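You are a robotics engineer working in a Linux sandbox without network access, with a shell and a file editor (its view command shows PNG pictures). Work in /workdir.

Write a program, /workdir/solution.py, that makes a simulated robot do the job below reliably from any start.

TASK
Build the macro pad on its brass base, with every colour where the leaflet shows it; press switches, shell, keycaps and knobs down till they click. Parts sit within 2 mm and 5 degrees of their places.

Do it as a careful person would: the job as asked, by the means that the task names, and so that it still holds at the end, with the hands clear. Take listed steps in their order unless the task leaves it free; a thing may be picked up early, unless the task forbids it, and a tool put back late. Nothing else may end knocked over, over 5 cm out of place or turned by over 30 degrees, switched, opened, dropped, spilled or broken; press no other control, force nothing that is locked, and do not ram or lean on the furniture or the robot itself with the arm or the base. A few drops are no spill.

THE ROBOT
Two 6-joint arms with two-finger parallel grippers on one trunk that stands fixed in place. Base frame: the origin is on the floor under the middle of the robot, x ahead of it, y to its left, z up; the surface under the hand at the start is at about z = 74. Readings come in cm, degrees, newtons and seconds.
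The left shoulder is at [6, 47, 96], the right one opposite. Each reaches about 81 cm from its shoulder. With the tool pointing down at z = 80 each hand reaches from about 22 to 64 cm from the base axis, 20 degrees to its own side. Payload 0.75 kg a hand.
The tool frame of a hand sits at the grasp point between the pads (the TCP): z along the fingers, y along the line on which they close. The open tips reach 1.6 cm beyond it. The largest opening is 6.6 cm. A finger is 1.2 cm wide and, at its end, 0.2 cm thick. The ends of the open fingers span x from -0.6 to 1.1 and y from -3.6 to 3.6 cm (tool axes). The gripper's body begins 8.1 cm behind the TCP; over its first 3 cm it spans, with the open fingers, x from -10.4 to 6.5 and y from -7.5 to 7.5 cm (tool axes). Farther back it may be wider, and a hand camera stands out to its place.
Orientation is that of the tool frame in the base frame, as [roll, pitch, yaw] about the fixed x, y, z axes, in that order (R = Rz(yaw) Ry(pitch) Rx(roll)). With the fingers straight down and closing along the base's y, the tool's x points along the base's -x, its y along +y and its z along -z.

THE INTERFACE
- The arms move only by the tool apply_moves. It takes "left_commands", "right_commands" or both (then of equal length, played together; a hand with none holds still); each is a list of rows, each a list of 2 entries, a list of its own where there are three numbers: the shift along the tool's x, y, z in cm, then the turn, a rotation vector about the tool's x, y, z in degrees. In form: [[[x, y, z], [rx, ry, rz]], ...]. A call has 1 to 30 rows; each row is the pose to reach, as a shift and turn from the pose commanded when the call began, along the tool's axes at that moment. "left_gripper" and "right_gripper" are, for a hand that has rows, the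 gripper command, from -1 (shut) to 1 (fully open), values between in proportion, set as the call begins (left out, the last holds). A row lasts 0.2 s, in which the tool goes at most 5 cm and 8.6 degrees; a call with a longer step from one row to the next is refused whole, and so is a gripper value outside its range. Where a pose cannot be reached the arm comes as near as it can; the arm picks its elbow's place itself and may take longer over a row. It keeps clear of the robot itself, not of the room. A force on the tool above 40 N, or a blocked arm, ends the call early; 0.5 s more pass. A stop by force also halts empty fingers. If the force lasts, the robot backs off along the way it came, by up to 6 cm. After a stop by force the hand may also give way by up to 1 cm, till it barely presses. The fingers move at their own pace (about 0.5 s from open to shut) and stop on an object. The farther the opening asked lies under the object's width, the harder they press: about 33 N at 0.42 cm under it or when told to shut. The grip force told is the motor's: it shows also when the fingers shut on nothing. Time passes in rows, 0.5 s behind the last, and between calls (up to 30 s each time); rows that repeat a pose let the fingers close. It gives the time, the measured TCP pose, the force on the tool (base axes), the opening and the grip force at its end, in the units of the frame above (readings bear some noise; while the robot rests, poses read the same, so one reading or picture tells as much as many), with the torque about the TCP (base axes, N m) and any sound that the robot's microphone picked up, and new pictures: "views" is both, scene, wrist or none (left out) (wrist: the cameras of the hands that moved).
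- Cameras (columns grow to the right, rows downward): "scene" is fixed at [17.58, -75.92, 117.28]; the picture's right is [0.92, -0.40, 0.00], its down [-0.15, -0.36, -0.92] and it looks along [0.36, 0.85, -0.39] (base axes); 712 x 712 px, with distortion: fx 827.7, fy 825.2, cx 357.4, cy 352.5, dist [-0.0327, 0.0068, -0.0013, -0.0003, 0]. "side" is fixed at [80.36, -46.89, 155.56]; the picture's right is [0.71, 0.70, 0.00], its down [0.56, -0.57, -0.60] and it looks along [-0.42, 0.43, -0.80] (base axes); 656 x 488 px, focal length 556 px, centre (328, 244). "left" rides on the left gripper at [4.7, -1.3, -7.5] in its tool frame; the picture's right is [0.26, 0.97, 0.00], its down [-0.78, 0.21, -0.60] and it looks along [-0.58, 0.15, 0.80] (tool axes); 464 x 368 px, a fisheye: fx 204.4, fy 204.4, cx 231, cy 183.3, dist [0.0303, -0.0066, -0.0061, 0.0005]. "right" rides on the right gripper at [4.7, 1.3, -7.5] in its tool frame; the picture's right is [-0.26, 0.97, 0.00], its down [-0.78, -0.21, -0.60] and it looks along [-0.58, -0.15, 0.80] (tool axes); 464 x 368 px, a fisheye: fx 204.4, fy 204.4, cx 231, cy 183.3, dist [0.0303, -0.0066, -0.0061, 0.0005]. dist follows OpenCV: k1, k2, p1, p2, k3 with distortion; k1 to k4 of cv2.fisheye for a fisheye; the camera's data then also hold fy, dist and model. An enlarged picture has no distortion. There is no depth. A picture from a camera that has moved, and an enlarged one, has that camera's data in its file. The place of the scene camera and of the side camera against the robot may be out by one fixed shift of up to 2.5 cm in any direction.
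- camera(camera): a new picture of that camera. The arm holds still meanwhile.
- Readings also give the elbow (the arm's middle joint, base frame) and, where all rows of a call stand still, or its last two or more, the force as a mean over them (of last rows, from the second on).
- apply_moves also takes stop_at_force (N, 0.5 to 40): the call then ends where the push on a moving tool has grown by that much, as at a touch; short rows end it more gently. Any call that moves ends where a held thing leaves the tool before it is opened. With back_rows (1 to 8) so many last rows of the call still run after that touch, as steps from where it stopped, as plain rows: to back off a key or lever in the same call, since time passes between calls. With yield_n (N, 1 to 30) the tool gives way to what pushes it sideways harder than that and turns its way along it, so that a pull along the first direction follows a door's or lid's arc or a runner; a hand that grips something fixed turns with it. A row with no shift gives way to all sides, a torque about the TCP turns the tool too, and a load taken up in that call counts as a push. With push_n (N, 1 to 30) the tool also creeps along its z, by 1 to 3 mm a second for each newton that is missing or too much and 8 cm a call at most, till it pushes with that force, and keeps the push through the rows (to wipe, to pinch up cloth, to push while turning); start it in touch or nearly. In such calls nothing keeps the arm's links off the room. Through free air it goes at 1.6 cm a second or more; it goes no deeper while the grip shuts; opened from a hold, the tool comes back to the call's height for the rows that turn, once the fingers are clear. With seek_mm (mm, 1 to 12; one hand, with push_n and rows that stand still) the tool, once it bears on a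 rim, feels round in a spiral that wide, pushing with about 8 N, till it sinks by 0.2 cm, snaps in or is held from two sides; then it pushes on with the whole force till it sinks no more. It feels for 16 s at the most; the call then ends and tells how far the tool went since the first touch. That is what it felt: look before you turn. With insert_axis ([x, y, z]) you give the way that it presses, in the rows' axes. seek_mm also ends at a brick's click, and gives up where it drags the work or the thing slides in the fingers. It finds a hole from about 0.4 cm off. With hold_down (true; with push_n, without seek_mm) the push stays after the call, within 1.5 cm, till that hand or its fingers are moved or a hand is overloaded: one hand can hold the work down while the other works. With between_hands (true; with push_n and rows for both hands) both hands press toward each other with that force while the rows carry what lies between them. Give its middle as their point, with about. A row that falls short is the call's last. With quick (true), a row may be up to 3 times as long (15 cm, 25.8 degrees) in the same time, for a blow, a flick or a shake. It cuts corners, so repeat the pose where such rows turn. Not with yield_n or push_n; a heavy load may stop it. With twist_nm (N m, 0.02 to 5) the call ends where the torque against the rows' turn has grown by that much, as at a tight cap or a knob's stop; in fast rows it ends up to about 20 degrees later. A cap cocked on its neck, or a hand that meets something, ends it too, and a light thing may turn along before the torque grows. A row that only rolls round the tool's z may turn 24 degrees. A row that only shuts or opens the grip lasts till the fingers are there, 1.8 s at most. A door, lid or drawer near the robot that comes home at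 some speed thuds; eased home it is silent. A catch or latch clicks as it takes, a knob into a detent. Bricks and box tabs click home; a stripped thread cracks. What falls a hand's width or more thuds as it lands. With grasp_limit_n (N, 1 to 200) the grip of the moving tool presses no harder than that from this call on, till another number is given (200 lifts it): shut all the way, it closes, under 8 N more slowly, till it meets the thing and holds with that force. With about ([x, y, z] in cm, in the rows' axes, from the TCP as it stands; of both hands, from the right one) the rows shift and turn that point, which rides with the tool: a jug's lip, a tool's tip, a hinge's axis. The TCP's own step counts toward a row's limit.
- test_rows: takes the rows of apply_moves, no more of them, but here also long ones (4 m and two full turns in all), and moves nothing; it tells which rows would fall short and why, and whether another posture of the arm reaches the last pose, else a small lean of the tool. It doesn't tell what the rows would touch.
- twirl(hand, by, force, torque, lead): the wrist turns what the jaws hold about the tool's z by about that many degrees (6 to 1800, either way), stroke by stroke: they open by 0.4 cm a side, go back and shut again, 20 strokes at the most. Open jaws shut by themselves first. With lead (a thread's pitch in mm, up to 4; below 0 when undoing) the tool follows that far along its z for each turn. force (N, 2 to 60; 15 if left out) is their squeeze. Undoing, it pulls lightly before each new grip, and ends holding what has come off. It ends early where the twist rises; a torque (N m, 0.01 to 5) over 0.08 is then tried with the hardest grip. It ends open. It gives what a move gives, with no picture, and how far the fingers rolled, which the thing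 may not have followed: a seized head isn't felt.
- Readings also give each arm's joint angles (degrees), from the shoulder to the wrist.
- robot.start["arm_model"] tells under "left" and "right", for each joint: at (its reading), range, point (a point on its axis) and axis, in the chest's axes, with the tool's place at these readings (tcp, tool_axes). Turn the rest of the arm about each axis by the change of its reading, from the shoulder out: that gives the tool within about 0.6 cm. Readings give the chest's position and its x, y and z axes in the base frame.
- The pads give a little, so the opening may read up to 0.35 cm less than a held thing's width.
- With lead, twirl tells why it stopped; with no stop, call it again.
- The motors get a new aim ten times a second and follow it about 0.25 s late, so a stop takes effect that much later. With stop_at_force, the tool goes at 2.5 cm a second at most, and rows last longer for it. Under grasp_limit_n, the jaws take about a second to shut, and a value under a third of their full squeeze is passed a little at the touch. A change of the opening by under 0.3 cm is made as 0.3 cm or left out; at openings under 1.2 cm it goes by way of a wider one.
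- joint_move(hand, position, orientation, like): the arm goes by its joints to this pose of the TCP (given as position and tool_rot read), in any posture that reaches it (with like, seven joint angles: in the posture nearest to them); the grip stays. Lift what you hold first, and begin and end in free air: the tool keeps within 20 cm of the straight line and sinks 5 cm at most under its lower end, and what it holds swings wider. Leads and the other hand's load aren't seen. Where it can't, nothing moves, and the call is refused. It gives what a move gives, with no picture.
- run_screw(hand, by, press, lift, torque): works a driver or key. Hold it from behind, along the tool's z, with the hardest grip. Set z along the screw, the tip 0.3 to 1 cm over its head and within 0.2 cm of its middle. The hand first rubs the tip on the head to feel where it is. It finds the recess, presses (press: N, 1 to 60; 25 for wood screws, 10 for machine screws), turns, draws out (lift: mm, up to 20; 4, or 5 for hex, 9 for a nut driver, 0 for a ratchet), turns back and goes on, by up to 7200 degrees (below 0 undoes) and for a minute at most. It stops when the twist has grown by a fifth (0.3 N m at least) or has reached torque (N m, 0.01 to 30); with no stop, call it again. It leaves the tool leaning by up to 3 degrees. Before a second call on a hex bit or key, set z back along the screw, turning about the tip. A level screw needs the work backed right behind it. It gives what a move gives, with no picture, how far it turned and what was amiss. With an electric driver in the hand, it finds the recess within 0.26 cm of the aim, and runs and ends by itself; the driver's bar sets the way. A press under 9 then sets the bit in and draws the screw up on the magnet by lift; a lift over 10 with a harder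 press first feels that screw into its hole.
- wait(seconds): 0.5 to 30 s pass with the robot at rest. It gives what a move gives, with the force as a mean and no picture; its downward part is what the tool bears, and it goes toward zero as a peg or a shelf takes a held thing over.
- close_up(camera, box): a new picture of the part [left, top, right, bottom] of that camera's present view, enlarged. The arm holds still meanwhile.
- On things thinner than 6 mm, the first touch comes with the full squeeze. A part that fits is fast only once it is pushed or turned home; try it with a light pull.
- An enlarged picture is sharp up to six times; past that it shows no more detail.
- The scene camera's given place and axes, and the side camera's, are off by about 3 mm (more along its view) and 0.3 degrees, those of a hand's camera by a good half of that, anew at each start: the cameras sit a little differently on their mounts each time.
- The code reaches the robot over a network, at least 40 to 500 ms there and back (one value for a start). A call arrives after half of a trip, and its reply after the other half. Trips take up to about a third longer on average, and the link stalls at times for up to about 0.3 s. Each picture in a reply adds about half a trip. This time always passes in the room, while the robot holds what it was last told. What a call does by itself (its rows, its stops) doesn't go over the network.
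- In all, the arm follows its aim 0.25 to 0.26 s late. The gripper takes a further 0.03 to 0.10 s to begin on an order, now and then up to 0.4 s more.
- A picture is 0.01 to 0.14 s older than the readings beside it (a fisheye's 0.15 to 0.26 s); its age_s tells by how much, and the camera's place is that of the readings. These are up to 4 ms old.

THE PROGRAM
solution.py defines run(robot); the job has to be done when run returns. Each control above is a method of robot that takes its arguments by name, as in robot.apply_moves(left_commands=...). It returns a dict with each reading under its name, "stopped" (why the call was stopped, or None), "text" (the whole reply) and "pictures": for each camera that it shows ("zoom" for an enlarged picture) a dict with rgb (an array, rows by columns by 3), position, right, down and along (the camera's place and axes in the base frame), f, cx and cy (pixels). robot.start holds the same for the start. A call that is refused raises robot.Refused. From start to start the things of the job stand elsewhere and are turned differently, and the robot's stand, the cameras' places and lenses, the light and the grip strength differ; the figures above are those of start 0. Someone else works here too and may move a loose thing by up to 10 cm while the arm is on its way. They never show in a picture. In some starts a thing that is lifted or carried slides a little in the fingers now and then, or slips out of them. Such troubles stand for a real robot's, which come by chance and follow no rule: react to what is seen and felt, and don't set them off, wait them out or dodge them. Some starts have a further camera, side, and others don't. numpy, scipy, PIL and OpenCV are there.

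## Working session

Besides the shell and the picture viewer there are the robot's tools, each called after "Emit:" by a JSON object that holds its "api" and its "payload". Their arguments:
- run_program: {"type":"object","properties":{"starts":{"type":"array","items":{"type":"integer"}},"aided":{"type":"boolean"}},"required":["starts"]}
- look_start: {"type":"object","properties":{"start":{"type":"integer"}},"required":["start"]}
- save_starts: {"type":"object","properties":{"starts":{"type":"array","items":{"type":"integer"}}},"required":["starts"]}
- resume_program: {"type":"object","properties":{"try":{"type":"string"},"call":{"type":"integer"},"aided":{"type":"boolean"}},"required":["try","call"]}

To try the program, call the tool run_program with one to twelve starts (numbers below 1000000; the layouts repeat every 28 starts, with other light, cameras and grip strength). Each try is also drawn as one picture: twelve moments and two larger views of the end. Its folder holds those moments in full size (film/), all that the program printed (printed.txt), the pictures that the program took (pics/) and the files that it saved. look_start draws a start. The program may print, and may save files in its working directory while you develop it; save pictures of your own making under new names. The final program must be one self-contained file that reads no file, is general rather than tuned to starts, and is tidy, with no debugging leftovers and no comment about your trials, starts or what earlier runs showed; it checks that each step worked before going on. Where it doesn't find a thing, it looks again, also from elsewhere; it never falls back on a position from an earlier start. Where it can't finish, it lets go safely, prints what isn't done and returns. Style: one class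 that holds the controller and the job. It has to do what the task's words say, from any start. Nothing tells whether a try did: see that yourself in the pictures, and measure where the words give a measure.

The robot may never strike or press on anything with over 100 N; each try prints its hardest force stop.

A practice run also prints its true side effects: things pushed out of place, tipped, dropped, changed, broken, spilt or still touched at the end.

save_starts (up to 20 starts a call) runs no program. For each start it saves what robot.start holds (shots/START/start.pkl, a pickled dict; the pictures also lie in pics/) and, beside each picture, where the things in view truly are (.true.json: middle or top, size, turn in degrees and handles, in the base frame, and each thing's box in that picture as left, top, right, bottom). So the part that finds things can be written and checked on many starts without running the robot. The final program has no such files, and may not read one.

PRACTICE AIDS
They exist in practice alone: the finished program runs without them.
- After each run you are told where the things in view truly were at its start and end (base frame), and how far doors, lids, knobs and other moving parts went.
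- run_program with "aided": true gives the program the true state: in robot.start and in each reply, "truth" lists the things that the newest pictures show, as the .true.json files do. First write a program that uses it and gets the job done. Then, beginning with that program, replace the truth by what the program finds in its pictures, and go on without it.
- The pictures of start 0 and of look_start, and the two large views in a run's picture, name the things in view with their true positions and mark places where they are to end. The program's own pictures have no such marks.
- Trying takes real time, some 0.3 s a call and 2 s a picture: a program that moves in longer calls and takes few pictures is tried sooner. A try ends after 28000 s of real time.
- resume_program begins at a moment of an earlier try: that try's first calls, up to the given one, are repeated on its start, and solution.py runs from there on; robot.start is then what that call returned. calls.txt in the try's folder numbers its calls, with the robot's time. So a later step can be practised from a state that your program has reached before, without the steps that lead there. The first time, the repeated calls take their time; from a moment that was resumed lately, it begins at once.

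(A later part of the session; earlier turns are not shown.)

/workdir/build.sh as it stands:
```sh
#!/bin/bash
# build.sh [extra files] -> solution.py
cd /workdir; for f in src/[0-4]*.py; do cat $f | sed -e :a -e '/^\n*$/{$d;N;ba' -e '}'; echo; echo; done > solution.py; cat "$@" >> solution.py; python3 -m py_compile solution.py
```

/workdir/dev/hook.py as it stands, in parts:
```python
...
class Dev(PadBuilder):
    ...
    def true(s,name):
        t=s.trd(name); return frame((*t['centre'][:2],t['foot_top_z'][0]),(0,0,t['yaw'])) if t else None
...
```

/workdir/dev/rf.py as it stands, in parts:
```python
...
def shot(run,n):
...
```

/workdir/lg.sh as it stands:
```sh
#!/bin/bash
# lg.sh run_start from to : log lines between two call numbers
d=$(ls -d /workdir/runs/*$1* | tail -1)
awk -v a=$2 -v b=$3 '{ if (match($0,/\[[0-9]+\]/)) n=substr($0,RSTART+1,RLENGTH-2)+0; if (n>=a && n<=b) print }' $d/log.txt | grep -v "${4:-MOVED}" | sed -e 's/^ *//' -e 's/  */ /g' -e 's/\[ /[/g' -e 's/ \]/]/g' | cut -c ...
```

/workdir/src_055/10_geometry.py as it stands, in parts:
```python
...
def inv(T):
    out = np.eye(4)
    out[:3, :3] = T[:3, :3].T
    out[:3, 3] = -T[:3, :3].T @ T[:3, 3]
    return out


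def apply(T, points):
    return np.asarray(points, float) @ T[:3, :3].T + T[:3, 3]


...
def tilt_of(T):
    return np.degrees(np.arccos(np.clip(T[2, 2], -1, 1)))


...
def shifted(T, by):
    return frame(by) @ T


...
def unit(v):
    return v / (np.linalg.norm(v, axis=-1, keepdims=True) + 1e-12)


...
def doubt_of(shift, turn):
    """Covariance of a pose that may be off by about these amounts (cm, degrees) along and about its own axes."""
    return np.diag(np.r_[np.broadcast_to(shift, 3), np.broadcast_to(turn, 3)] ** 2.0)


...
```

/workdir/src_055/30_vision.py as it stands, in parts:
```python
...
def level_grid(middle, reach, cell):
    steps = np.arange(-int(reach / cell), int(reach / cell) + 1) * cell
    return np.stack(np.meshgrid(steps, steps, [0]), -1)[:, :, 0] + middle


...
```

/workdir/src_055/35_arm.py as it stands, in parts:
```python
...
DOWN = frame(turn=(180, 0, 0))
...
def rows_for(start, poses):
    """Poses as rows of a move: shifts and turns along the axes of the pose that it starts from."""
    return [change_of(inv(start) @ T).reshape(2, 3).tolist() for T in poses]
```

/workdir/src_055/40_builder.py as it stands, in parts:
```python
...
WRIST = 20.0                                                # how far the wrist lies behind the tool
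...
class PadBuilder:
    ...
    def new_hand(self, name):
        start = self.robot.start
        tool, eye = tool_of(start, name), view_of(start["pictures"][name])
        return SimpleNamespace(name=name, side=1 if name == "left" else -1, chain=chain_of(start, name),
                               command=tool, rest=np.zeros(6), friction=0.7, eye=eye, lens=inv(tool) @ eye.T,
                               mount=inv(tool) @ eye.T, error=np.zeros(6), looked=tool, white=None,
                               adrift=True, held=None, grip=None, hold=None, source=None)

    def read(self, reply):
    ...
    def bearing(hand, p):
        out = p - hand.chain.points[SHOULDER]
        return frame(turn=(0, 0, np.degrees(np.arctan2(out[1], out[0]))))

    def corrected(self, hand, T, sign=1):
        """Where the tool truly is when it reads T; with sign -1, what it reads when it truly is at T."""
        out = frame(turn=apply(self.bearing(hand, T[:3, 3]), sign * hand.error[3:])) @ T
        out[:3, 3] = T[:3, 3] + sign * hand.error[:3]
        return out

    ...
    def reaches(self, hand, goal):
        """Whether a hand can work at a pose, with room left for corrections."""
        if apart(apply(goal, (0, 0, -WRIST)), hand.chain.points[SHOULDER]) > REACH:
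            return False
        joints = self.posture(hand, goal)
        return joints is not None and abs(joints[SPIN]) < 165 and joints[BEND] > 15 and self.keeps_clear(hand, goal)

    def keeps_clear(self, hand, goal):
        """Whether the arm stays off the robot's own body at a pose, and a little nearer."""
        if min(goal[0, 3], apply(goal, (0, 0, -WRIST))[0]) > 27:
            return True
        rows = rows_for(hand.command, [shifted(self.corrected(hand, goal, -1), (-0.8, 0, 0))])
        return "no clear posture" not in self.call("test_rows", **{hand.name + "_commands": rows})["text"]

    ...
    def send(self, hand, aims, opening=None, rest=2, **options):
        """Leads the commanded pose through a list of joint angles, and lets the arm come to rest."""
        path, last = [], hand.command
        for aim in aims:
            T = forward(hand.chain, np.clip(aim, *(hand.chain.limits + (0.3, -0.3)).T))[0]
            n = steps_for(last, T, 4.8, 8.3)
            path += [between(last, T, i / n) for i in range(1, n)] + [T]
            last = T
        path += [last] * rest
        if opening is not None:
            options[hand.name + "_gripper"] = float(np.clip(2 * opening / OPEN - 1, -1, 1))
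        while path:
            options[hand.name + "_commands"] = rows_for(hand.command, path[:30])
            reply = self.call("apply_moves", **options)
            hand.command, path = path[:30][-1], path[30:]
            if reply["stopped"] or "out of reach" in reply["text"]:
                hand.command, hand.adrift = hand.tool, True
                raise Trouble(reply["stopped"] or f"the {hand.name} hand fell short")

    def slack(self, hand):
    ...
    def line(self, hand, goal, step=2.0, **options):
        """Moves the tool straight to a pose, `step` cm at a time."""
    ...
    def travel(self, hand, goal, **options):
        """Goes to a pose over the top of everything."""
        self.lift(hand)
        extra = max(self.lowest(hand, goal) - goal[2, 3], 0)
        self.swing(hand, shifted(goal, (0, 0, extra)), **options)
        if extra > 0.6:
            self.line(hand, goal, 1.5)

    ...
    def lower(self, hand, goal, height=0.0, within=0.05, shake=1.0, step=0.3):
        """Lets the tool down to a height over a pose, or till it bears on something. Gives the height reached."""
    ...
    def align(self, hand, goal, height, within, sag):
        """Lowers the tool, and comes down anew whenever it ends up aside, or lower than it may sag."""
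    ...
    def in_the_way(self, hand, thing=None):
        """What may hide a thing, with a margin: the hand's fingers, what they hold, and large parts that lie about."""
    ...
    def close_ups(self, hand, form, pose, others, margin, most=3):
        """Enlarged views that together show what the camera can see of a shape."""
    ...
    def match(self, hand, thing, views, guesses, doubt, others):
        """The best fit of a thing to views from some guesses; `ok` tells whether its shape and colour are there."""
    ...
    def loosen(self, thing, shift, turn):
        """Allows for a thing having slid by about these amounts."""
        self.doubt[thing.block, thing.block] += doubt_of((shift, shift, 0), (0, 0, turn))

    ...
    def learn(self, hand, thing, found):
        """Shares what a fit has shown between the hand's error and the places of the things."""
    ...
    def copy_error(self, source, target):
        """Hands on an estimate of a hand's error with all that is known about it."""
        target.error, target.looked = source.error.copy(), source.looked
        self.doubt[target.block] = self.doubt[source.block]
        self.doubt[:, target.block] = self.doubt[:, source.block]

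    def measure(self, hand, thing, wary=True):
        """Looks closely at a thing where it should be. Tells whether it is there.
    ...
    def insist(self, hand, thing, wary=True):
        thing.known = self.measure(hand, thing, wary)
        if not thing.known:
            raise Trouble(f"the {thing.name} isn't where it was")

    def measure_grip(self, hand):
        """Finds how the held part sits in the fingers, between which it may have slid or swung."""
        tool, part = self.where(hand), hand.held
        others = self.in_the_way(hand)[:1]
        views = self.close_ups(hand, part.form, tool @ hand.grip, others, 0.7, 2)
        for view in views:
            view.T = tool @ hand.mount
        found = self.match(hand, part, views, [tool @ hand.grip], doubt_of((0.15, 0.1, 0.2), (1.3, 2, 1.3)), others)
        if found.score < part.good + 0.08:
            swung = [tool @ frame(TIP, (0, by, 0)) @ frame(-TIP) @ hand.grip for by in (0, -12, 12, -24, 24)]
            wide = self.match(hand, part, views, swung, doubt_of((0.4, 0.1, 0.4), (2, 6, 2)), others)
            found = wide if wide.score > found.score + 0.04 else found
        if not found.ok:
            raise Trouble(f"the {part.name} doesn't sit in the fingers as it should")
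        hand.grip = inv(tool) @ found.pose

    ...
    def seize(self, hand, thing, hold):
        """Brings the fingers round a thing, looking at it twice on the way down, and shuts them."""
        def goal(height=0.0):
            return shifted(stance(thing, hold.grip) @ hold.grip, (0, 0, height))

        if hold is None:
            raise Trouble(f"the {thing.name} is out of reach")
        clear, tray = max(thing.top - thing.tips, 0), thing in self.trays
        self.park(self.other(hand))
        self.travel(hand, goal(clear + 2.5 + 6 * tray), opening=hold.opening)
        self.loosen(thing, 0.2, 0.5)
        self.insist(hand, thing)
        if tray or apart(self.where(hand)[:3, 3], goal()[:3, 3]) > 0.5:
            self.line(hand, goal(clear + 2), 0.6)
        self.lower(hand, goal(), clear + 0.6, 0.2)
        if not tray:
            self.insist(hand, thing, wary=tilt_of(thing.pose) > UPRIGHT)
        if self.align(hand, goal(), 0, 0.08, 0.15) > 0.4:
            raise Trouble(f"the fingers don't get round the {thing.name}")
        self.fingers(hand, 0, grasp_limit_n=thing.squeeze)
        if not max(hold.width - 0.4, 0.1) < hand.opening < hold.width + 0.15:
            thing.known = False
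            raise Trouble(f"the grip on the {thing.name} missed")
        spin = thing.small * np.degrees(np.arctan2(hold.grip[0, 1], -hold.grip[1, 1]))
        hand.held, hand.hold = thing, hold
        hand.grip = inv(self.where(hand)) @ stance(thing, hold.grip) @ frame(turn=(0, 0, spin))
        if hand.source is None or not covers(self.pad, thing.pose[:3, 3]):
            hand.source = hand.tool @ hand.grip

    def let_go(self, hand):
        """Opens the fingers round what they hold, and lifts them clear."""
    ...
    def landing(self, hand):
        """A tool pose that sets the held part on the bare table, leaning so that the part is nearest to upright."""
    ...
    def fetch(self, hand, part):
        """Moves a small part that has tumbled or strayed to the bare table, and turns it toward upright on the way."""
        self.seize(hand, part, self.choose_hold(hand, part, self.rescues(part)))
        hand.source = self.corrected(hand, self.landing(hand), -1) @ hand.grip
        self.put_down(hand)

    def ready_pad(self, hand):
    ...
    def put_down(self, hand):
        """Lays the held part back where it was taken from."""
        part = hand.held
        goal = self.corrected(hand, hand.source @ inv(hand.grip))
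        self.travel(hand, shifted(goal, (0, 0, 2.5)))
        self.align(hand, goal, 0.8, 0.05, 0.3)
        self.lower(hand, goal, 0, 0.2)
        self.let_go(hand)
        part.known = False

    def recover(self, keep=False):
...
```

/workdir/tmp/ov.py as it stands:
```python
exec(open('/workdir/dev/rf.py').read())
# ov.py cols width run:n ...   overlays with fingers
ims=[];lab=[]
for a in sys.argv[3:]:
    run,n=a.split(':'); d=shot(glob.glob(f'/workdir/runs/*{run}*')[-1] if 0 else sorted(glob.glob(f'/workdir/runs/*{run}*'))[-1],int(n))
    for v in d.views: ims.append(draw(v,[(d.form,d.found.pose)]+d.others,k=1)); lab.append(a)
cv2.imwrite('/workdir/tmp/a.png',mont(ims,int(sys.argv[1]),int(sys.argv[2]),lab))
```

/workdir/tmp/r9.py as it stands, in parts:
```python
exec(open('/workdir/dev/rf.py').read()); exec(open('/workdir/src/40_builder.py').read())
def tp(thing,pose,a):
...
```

```bash
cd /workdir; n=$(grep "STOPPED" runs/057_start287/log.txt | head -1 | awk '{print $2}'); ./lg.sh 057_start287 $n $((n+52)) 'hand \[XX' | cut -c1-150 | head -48
```

```text
[370] TROUBLE in insert: stopped in row 13 (right hand): the held thing left the tool; the commanded pose is now the measured one 
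[370] > recover
[370] > let_go right
== assemble purple switch: call 374 t 518
[374] > assemble purple switch
[374] > lies_ready right purple switch
[374] > track_down right purple switch [38.55 -8.48 76.92]
[374] > look_out right [38.55 -8.48 74.]
[376] > look_out right [42.58 -11.73 74.]
[379] v125 examine purple switch [43.48 -12.03 75.25 139.7 9.03 -178.11] d [0. 0. -0.02 -0.1 0.02 -0.02] 0.54 e65 0.1s 
[379] > ready_pad right
[379] > fetch right purple switch
[379] > seize right purple switch hold [-0.29 0. 0.84 0. 75.09 0.] cost 0.35
[383] v126 measure purple switch [43.36 -11.77 75.53 140.58 12.75 -176.01] d [-0.11 0.27 0.28 0.43 -0.18 0.57] 0.08 e-61 0.3s NO
[383] v127 measure purple switch [43.26 -11.26 75.65 -151.54 -8.97 -174.02] d [-0.1 0.5 0.12 7.22 -18.86 -9.9] 0.13 e-44 0.6s NO
[383] TROUBLE in seize: the purple switch isn't where it was 
[383] > recover
== assemble purple switch: call 386 t 550
[386] > assemble purple switch
[386] > lies_ready right purple switch
[386] > track_down right purple switch [43.48 -12.03 75.25]
[386] > look_out right [43.48 -12.03 74.]
[389] > look_out right [42.57 -11.64 74.]
[392] v128 examine purple switch [43.46 -12.02 75.26 139.83 9.18 -177.99] d [-0. -0. 0.01 0.06 0.01 0.04] 0.54 e67 0.1s 
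[392] > ready_pad right
[392] > fetch right purple switch
[392] > seize right purple switch hold [-0.29 0. 0.84 0. 75.14 0.] cost 0.34
[396] v129 measure purple switch [43.55 -11.81 75.4 139.53 7.94 -178.71] d [0.09 0.21 0.14 -0.15 0.01 -0.16] 0.07 e-61 0.2s NO
[396] v130 measure purple switch [43.34 -11.3 75.66 -152.38 -9.15 -174.18] d [-0.21 0.51 0.26 7.37 -19.58 -8.56] 0.12 e-46 0.5s NO
[396] TROUBLE in seize: the purple switch isn't where it was 
[396] > recover
== assemble purple switch: call 399 t 586
[399] > assemble purple switch
[399] > lies_ready right purple switch
[399] > track_down right purple switch [43.46 -12.02 75.26]
[399] > look_out right [43.46 -12.02 74.]
[402] > look_out right [42.55 -11.76 74.]
[405] v131 examine purple switch [43.46 -12.01 75.24 139.79 9.4 -177.91] d [-0. -0. 0.01 0.03 -0.01 -0.03] 0.52 e61 0.1s 
[405] > ready_pad right
[405] > fetch right purple switch
[405] > seize right purple switch hold [-0.29 0. 0.84 0. 75.14 0.] cost 0.33
[409] v132 measure purple switch [43.7 -11.77 75.23 140.9 11.57 -176.53] d [0.25 0.24 -0.01 0.38 -0.44 0.07] 0.07 e-62 0.3s NO
[409] v133 measure purple switch [43.56 -11.25 75.54 -152.66 -9. -174.34] d [-0.15 0.51 0.32 6.75 -19.07 -8.77] 0.12 e-46 0.6s NO
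[409] TROUBLE in seize: the purple switch isn't where it was 
[409] > recover
== assemble purple switch: call 412 t 624
[412] > assemble purple switch
[412] > lies_ready right purple switch
```

```bash
cd /workdir; cat > tmp/e7.py <<'EOF'
def run(robot):
    np.set_printoptions(precision=1,suppress=True)
    print([l[:230] for l in robot.start['text'].split('\n') if 'reach' in l or 'stop' in l])
    print(robot.start['right_position'],robot.start['right_tool_rot'],robot.start['right_joint angles'],robot.start['right_gripper_width'])
    print(robot.start['arm_model']['right']['range'] if 'arm_model' in robot.start else '')
    print([(t['name'],t['centre'],t['yaw'],t['tilt']) for t in robot.start.get('truth') or [] if 'orange' in t['name'] or 'base' in t['name']])
EOF
./build.sh tmp/e7.py; sed -n '596,630p' runs/056_start287/calls.txt | awk '{printf "%s %s %s|",$1,$2,substr($4,1,5)}'
```

```text
596 856.2 apply|597 857.8 apply|598 857.9 close|599 859.9 apply|600 861.5 apply|601 863.0 apply|602 864.6 apply|603 866.2 apply|604 866.2 test_|605 866.3 test_|606 866.4 test_|607 866.5 test_|608 867.8 apply|609 874.5 apply|610 876.2 apply|611 877.8 apply|612 879.4 apply|613 880.9 apply|614 882.6 apply|615 884.1 apply|616 885.7 apply|617 887.3 apply|618 888.8 apply|619 890.4 apply|620 892.0 apply|621 893.5 apply|622 895.1 apply|623 896.5 apply|624 898.0 apply|625 898.8 apply|626 899.9 apply|627 900.7 joint|628 902.1 apply|629 902.9 apply|630 904.0 apply|
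```

Emit:
{"api": "resume_program", "payload": {"try": "056_start287", "call": 626, "aided": true}}

```text
start 287: the program ran to its end; ended at 900 s after 0 calls; force stops 0; side effects: mp switch orange is still touched; picture: runs/058_start287/film.png
truly, at the start (base frame, cm): green pad board middle [55.6, 41.6, 76.4], turned -86.0 degrees; silver pad plate middle [63.1, 36.5, 75.4], turned -90.0 degrees; cream pad shell middle [46.5, 30.8, 76.0], turned 97.0 degrees; teal pad switch middle [55.5, -22.4, 75.8], turned -94.0 degrees; orange pad switch middle [56.3, -9.9, 75.8], turned -94.0 degrees; purple pad switch middle [55.2, -26.6, 75.8], turned -94.0 degrees; pink pad switch middle [56.0, -14.1, 75.8], turned -94.0 degrees; white pad switch middle [55.8, -18.2, 75.8], turned -94.0 degrees; red pad keycap middle [51.1, -13.5, 75.0], turned -94.0 degrees; yellow pad keycap middle [50.2, -26.7, 75.0], turned -94.0 degrees; green pad keycap middle [50.8, -17.9, 75.0], turned -94.0 degrees; blue pad keycap middle [51.3, -9.1, 75.0], turned -94.0 degrees; grey pad keycap middle [50.5, -22.3, 75.0], turned -94.0 degrees; gold pad knob middle [45.6, -21.1, 75.1], turned -94.0 degrees; silver pad knob middle [46.0, -14.1, 75.1], turned -94.0 degrees; brass pad base middle [49.0, 10.0, 75.1], turned -90.0 degrees
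truly, at the end (base frame, cm): green pad board middle [28.3, -2.5, 76.7], turned -91.0 degrees; silver pad plate middle [28.4, -2.5, 76.0], turned -91.0 degrees; cream pad shell middle [43.9, 30.9, 76.0], turned 97.0 degrees; teal pad switch middle [28.4, 3.9, 76.3], turned -90.0 degrees; orange pad switch middle [27.8, -15.1, 77.4], turned -155.0 degrees; purple pad switch middle [51.0, -31.1, 75.8], turned -91.0 degrees; pink pad switch middle [51.1, -18.5, 75.8], turned -91.0 degrees; white pad switch middle [51.1, -24.3, 75.8], turned -43.0 degrees; red pad keycap middle [46.2, -18.2, 75.0], turned -91.0 degrees; yellow pad keycap middle [46.2, -31.3, 75.0], turned -91.0 degrees; green pad keycap middle [45.6, -22.6, 75.0], turned -90.0 degrees; blue pad keycap middle [46.3, -13.9, 75.0], turned -91.0 degrees; grey pad keycap middle [46.1, -27.0, 75.0], turned -91.0 degrees; gold pad knob middle [41.0, -26.0, 75.1], turned -92.0 degrees; silver pad knob middle [41.1, -19.0, 75.1], turned -91.0 degrees; brass pad base middle [28.3, -2.5, 75.1], turned -91.0 degrees
[]
[29.35, -17.51, 79.05] [175.9, 41.6, -164.3] [65.8, 20.6, 0.0, 138.4, -111.3, 29.7, 154.5] 1.44
[[-175.0, 175.0], [-104.0, 70.0], [0.0, 0.0], [2.0, 178.0], [-175.0, 175.0], [-105.0, 126.0], [-175.0, 175.0]]
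[('orange pad switch', [27.8, -15.1, 77.4], -155.0, 34), ('brass pad base', [28.3, -2.5, 75.1], -91.0, 0)]
```

```bash
cd /workdir; grep "MOVED.*purple" runs/057_start287/log.txt | cut -c1-150; ./lg.sh 057_start287 374 384 'XX' | grep -i "hand \[" ; python3 -W ignore - <<'EOF'
exec(open('/workdir/dev/rf.py').read())
for n in (125,126):
    d=shot('057_start287',n); print(d.true['centre'],d.true['yaw'],d.true['tilt'],'mid',apply(d.found.pose,(0,0,.76)),'eye',d.views[0].T[:3,3],np.sqrt(d.doubt.diagonal()),len(d.views))
EOF
python3 tmp/ov.py 2 440 057_start287:125 057_start287:126
```

```text
   MOVED 286 purple pad switch [55.3, -26.5, 75.8] -93.0 -> [51.0, -30.5, 75.9] -91.0 tilt 1 [74.9, 76.8]
   MOVED 548 purple pad switch [42.6, -12.0, 75.2] -171.0 -> [47.3, -8.8, 75.2] -171.0 tilt 105 [74.2, 76.1]
[42.8, -12.0, 75.2] -173.0 105 mid [ 42.75 -12.12  75.05] eye [ 38.84 -15.43  91.47] [0.2 0.2 0.2 3.  3.  3. ] 1
[42.8, -12.0, 75.2] -173.0 105 mid [ 42.64 -11.86  75.33] eye [ 41.97 -13.36  88.29] [0.26 0.26 0.16 0.71 0.7  1.03] 1
```

View /workdir/tmp/a.png

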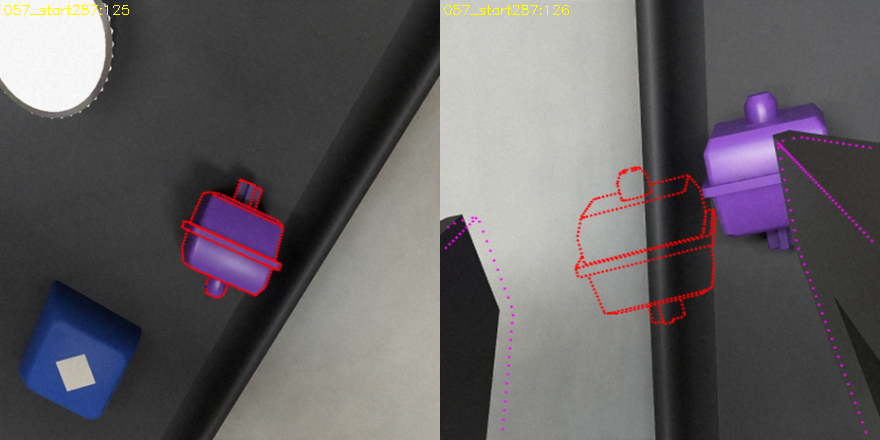

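```bash
cd /workdir
python3 - <<'EOF'
def sub(f,a,b):
    s=open(f).read(); assert s.count(a)==1,(f,a,s.count(a)); open(f,'w').write(s.replace(a,b))
B='src/40_builder.py'
# A
sub(B,'''    def measure_grip(self, hand):''','''    def retrace(self, hand, part):
        """Seeks a small part a little aside of its place, as the readings are far out when the tool leans."""
        others = self.in_the_way(hand)
        views = self.close_ups(hand, part.form, part.pose, others, 3)
        guesses = [shifted(part.pose, by) for by in level_grid(0, 2.5, 0.6).reshape(-1, 3)]
        rough = self.match(hand, part, views, guesses, doubt_of(0.25, 3), others)
        if rough.ok:
            lean = tilt_of(hand.tool @ DOWN)
            self.doubt[hand.block, hand.block] += doubt_of((lean / 20, lean / 20, lean / 60), lean / 15)
            self.loosen(part, 0.5, 3)
            self.learn(hand, part, rough)

    def measure_grip(self, hand):''')
sub(B,'''        self.loosen(thing, 0.2, 0.5)
        self.insist(hand, thing)
        if tray or''','''        self.loosen(thing, 0.2, 0.5)
        if not self.measure(hand, thing):
            if thing.small:
                self.retrace(hand, thing)
                self.line(hand, goal(clear + 2.5), 0.6)
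            self.insist(hand, thing)
        if tray or''')
sub(B,'''        hand.source = self.corrected(hand, self.landing(hand), -1) @ hand.grip
        self.put_down(hand)
''','''        hand.source = None
        self.put_down(hand)
        if self.at_pad.hand is hand:
            self.copy_error(self.at_pad, hand)
''')
# B
sub(B,'''        """Lays the held part back where it was taken from."""
        part = hand.held
        goal = self.corrected(hand, hand.source @ inv(hand.grip))
        self.travel(hand, shifted(goal, (0, 0, 2.5)))
        self.align(hand, goal, 0.8, 0.05, 0.3)
        self.lower(hand, goal, 0, 0.2)
        self.let_go(hand)
        part.known = False
''','''        """Lays the held part back where it was taken from, or else on the bare table."""
        part, source, hand.source = hand.held, hand.source, None
        goal = None if source is None else self.corrected(hand, source @ inv(hand.grip))
        if goal is None or not self.reaches(hand, shifted(goal, apply(self.bearing(hand, goal[:3, 3]), (-1, 0, 0)))):
            goal = self.landing(hand)
        self.travel(hand, shifted(goal, (0, 0, 2.5)))
        self.align(hand, goal, 0.8, 0.05, 0.3)
        self.lower(hand, goal, 0, 0.2)
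        self.let_go(hand)
        part.known = False
''')
sub(B,'''        if min(goal[0, 3], apply(goal, (0, 0, -WRIST))[0]) > 27:
            return True
        rows = rows_for(hand.command, [shifted(self.corrected(hand, goal, -1), (-0.8, 0, 0))])
''','''        if min(goal[0, 3], apply(goal, (0, 0, -WRIST))[0]) > 26 + hand.berth:
            return True
        nearer = -hand.berth * unit(np.array([*goal[:2, 3], 0]))
        rows = rows_for(hand.command, [shifted(self.corrected(hand, goal, -1), nearer)])
''')
sub(B,'''                hand.command, hand.adrift = hand.tool, True
''','''                hand.command, hand.adrift = hand.tool, True
                hand.berth += 0.7 * (not reply["stopped"])
''')
sub(B,'adrift=True, held=None,','adrift=True, berth=1.0, held=None,')
EOF
grep -n "def landing" -A16 src/40_builder.py | head -3; grep -n "hand.source" src/40_builder.py
```

```text
829:    def landing(self, hand):
830-        """A tool pose that sets the held part on the bare table, leaning so that the part is nearest to upright."""
831-        part = hand.held
758:        if hand.source is None or not covers(self.pad, thing.pose[:3, 3]):
759:            hand.source = hand.tool @ hand.grip
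846:        hand.source = None
1024:        part, source, hand.source = hand.held, hand.source, None
```

```bash
cd /workdir && wc -l src/* && cat build.sh
```

```text
   15 src/00_head.py
  185 src/10_geometry.py
  143 src/20_parts.py
  288 src/30_vision.py
   74 src/35_arm.py
 1109 src/40_builder.py
    2 src/50_run.py
 1816 total
#!/bin/bash
# build.sh [extra files] -> solution.py
cd /workdir; for f in src/[0-4]*.py; do cat $f | sed -e :a -e '/^\n*$/{$d;N;ba' -e '}'; echo; echo; done > solution.py; cat "$@" >> solution.py; python3 -m py_compile solution.py
```

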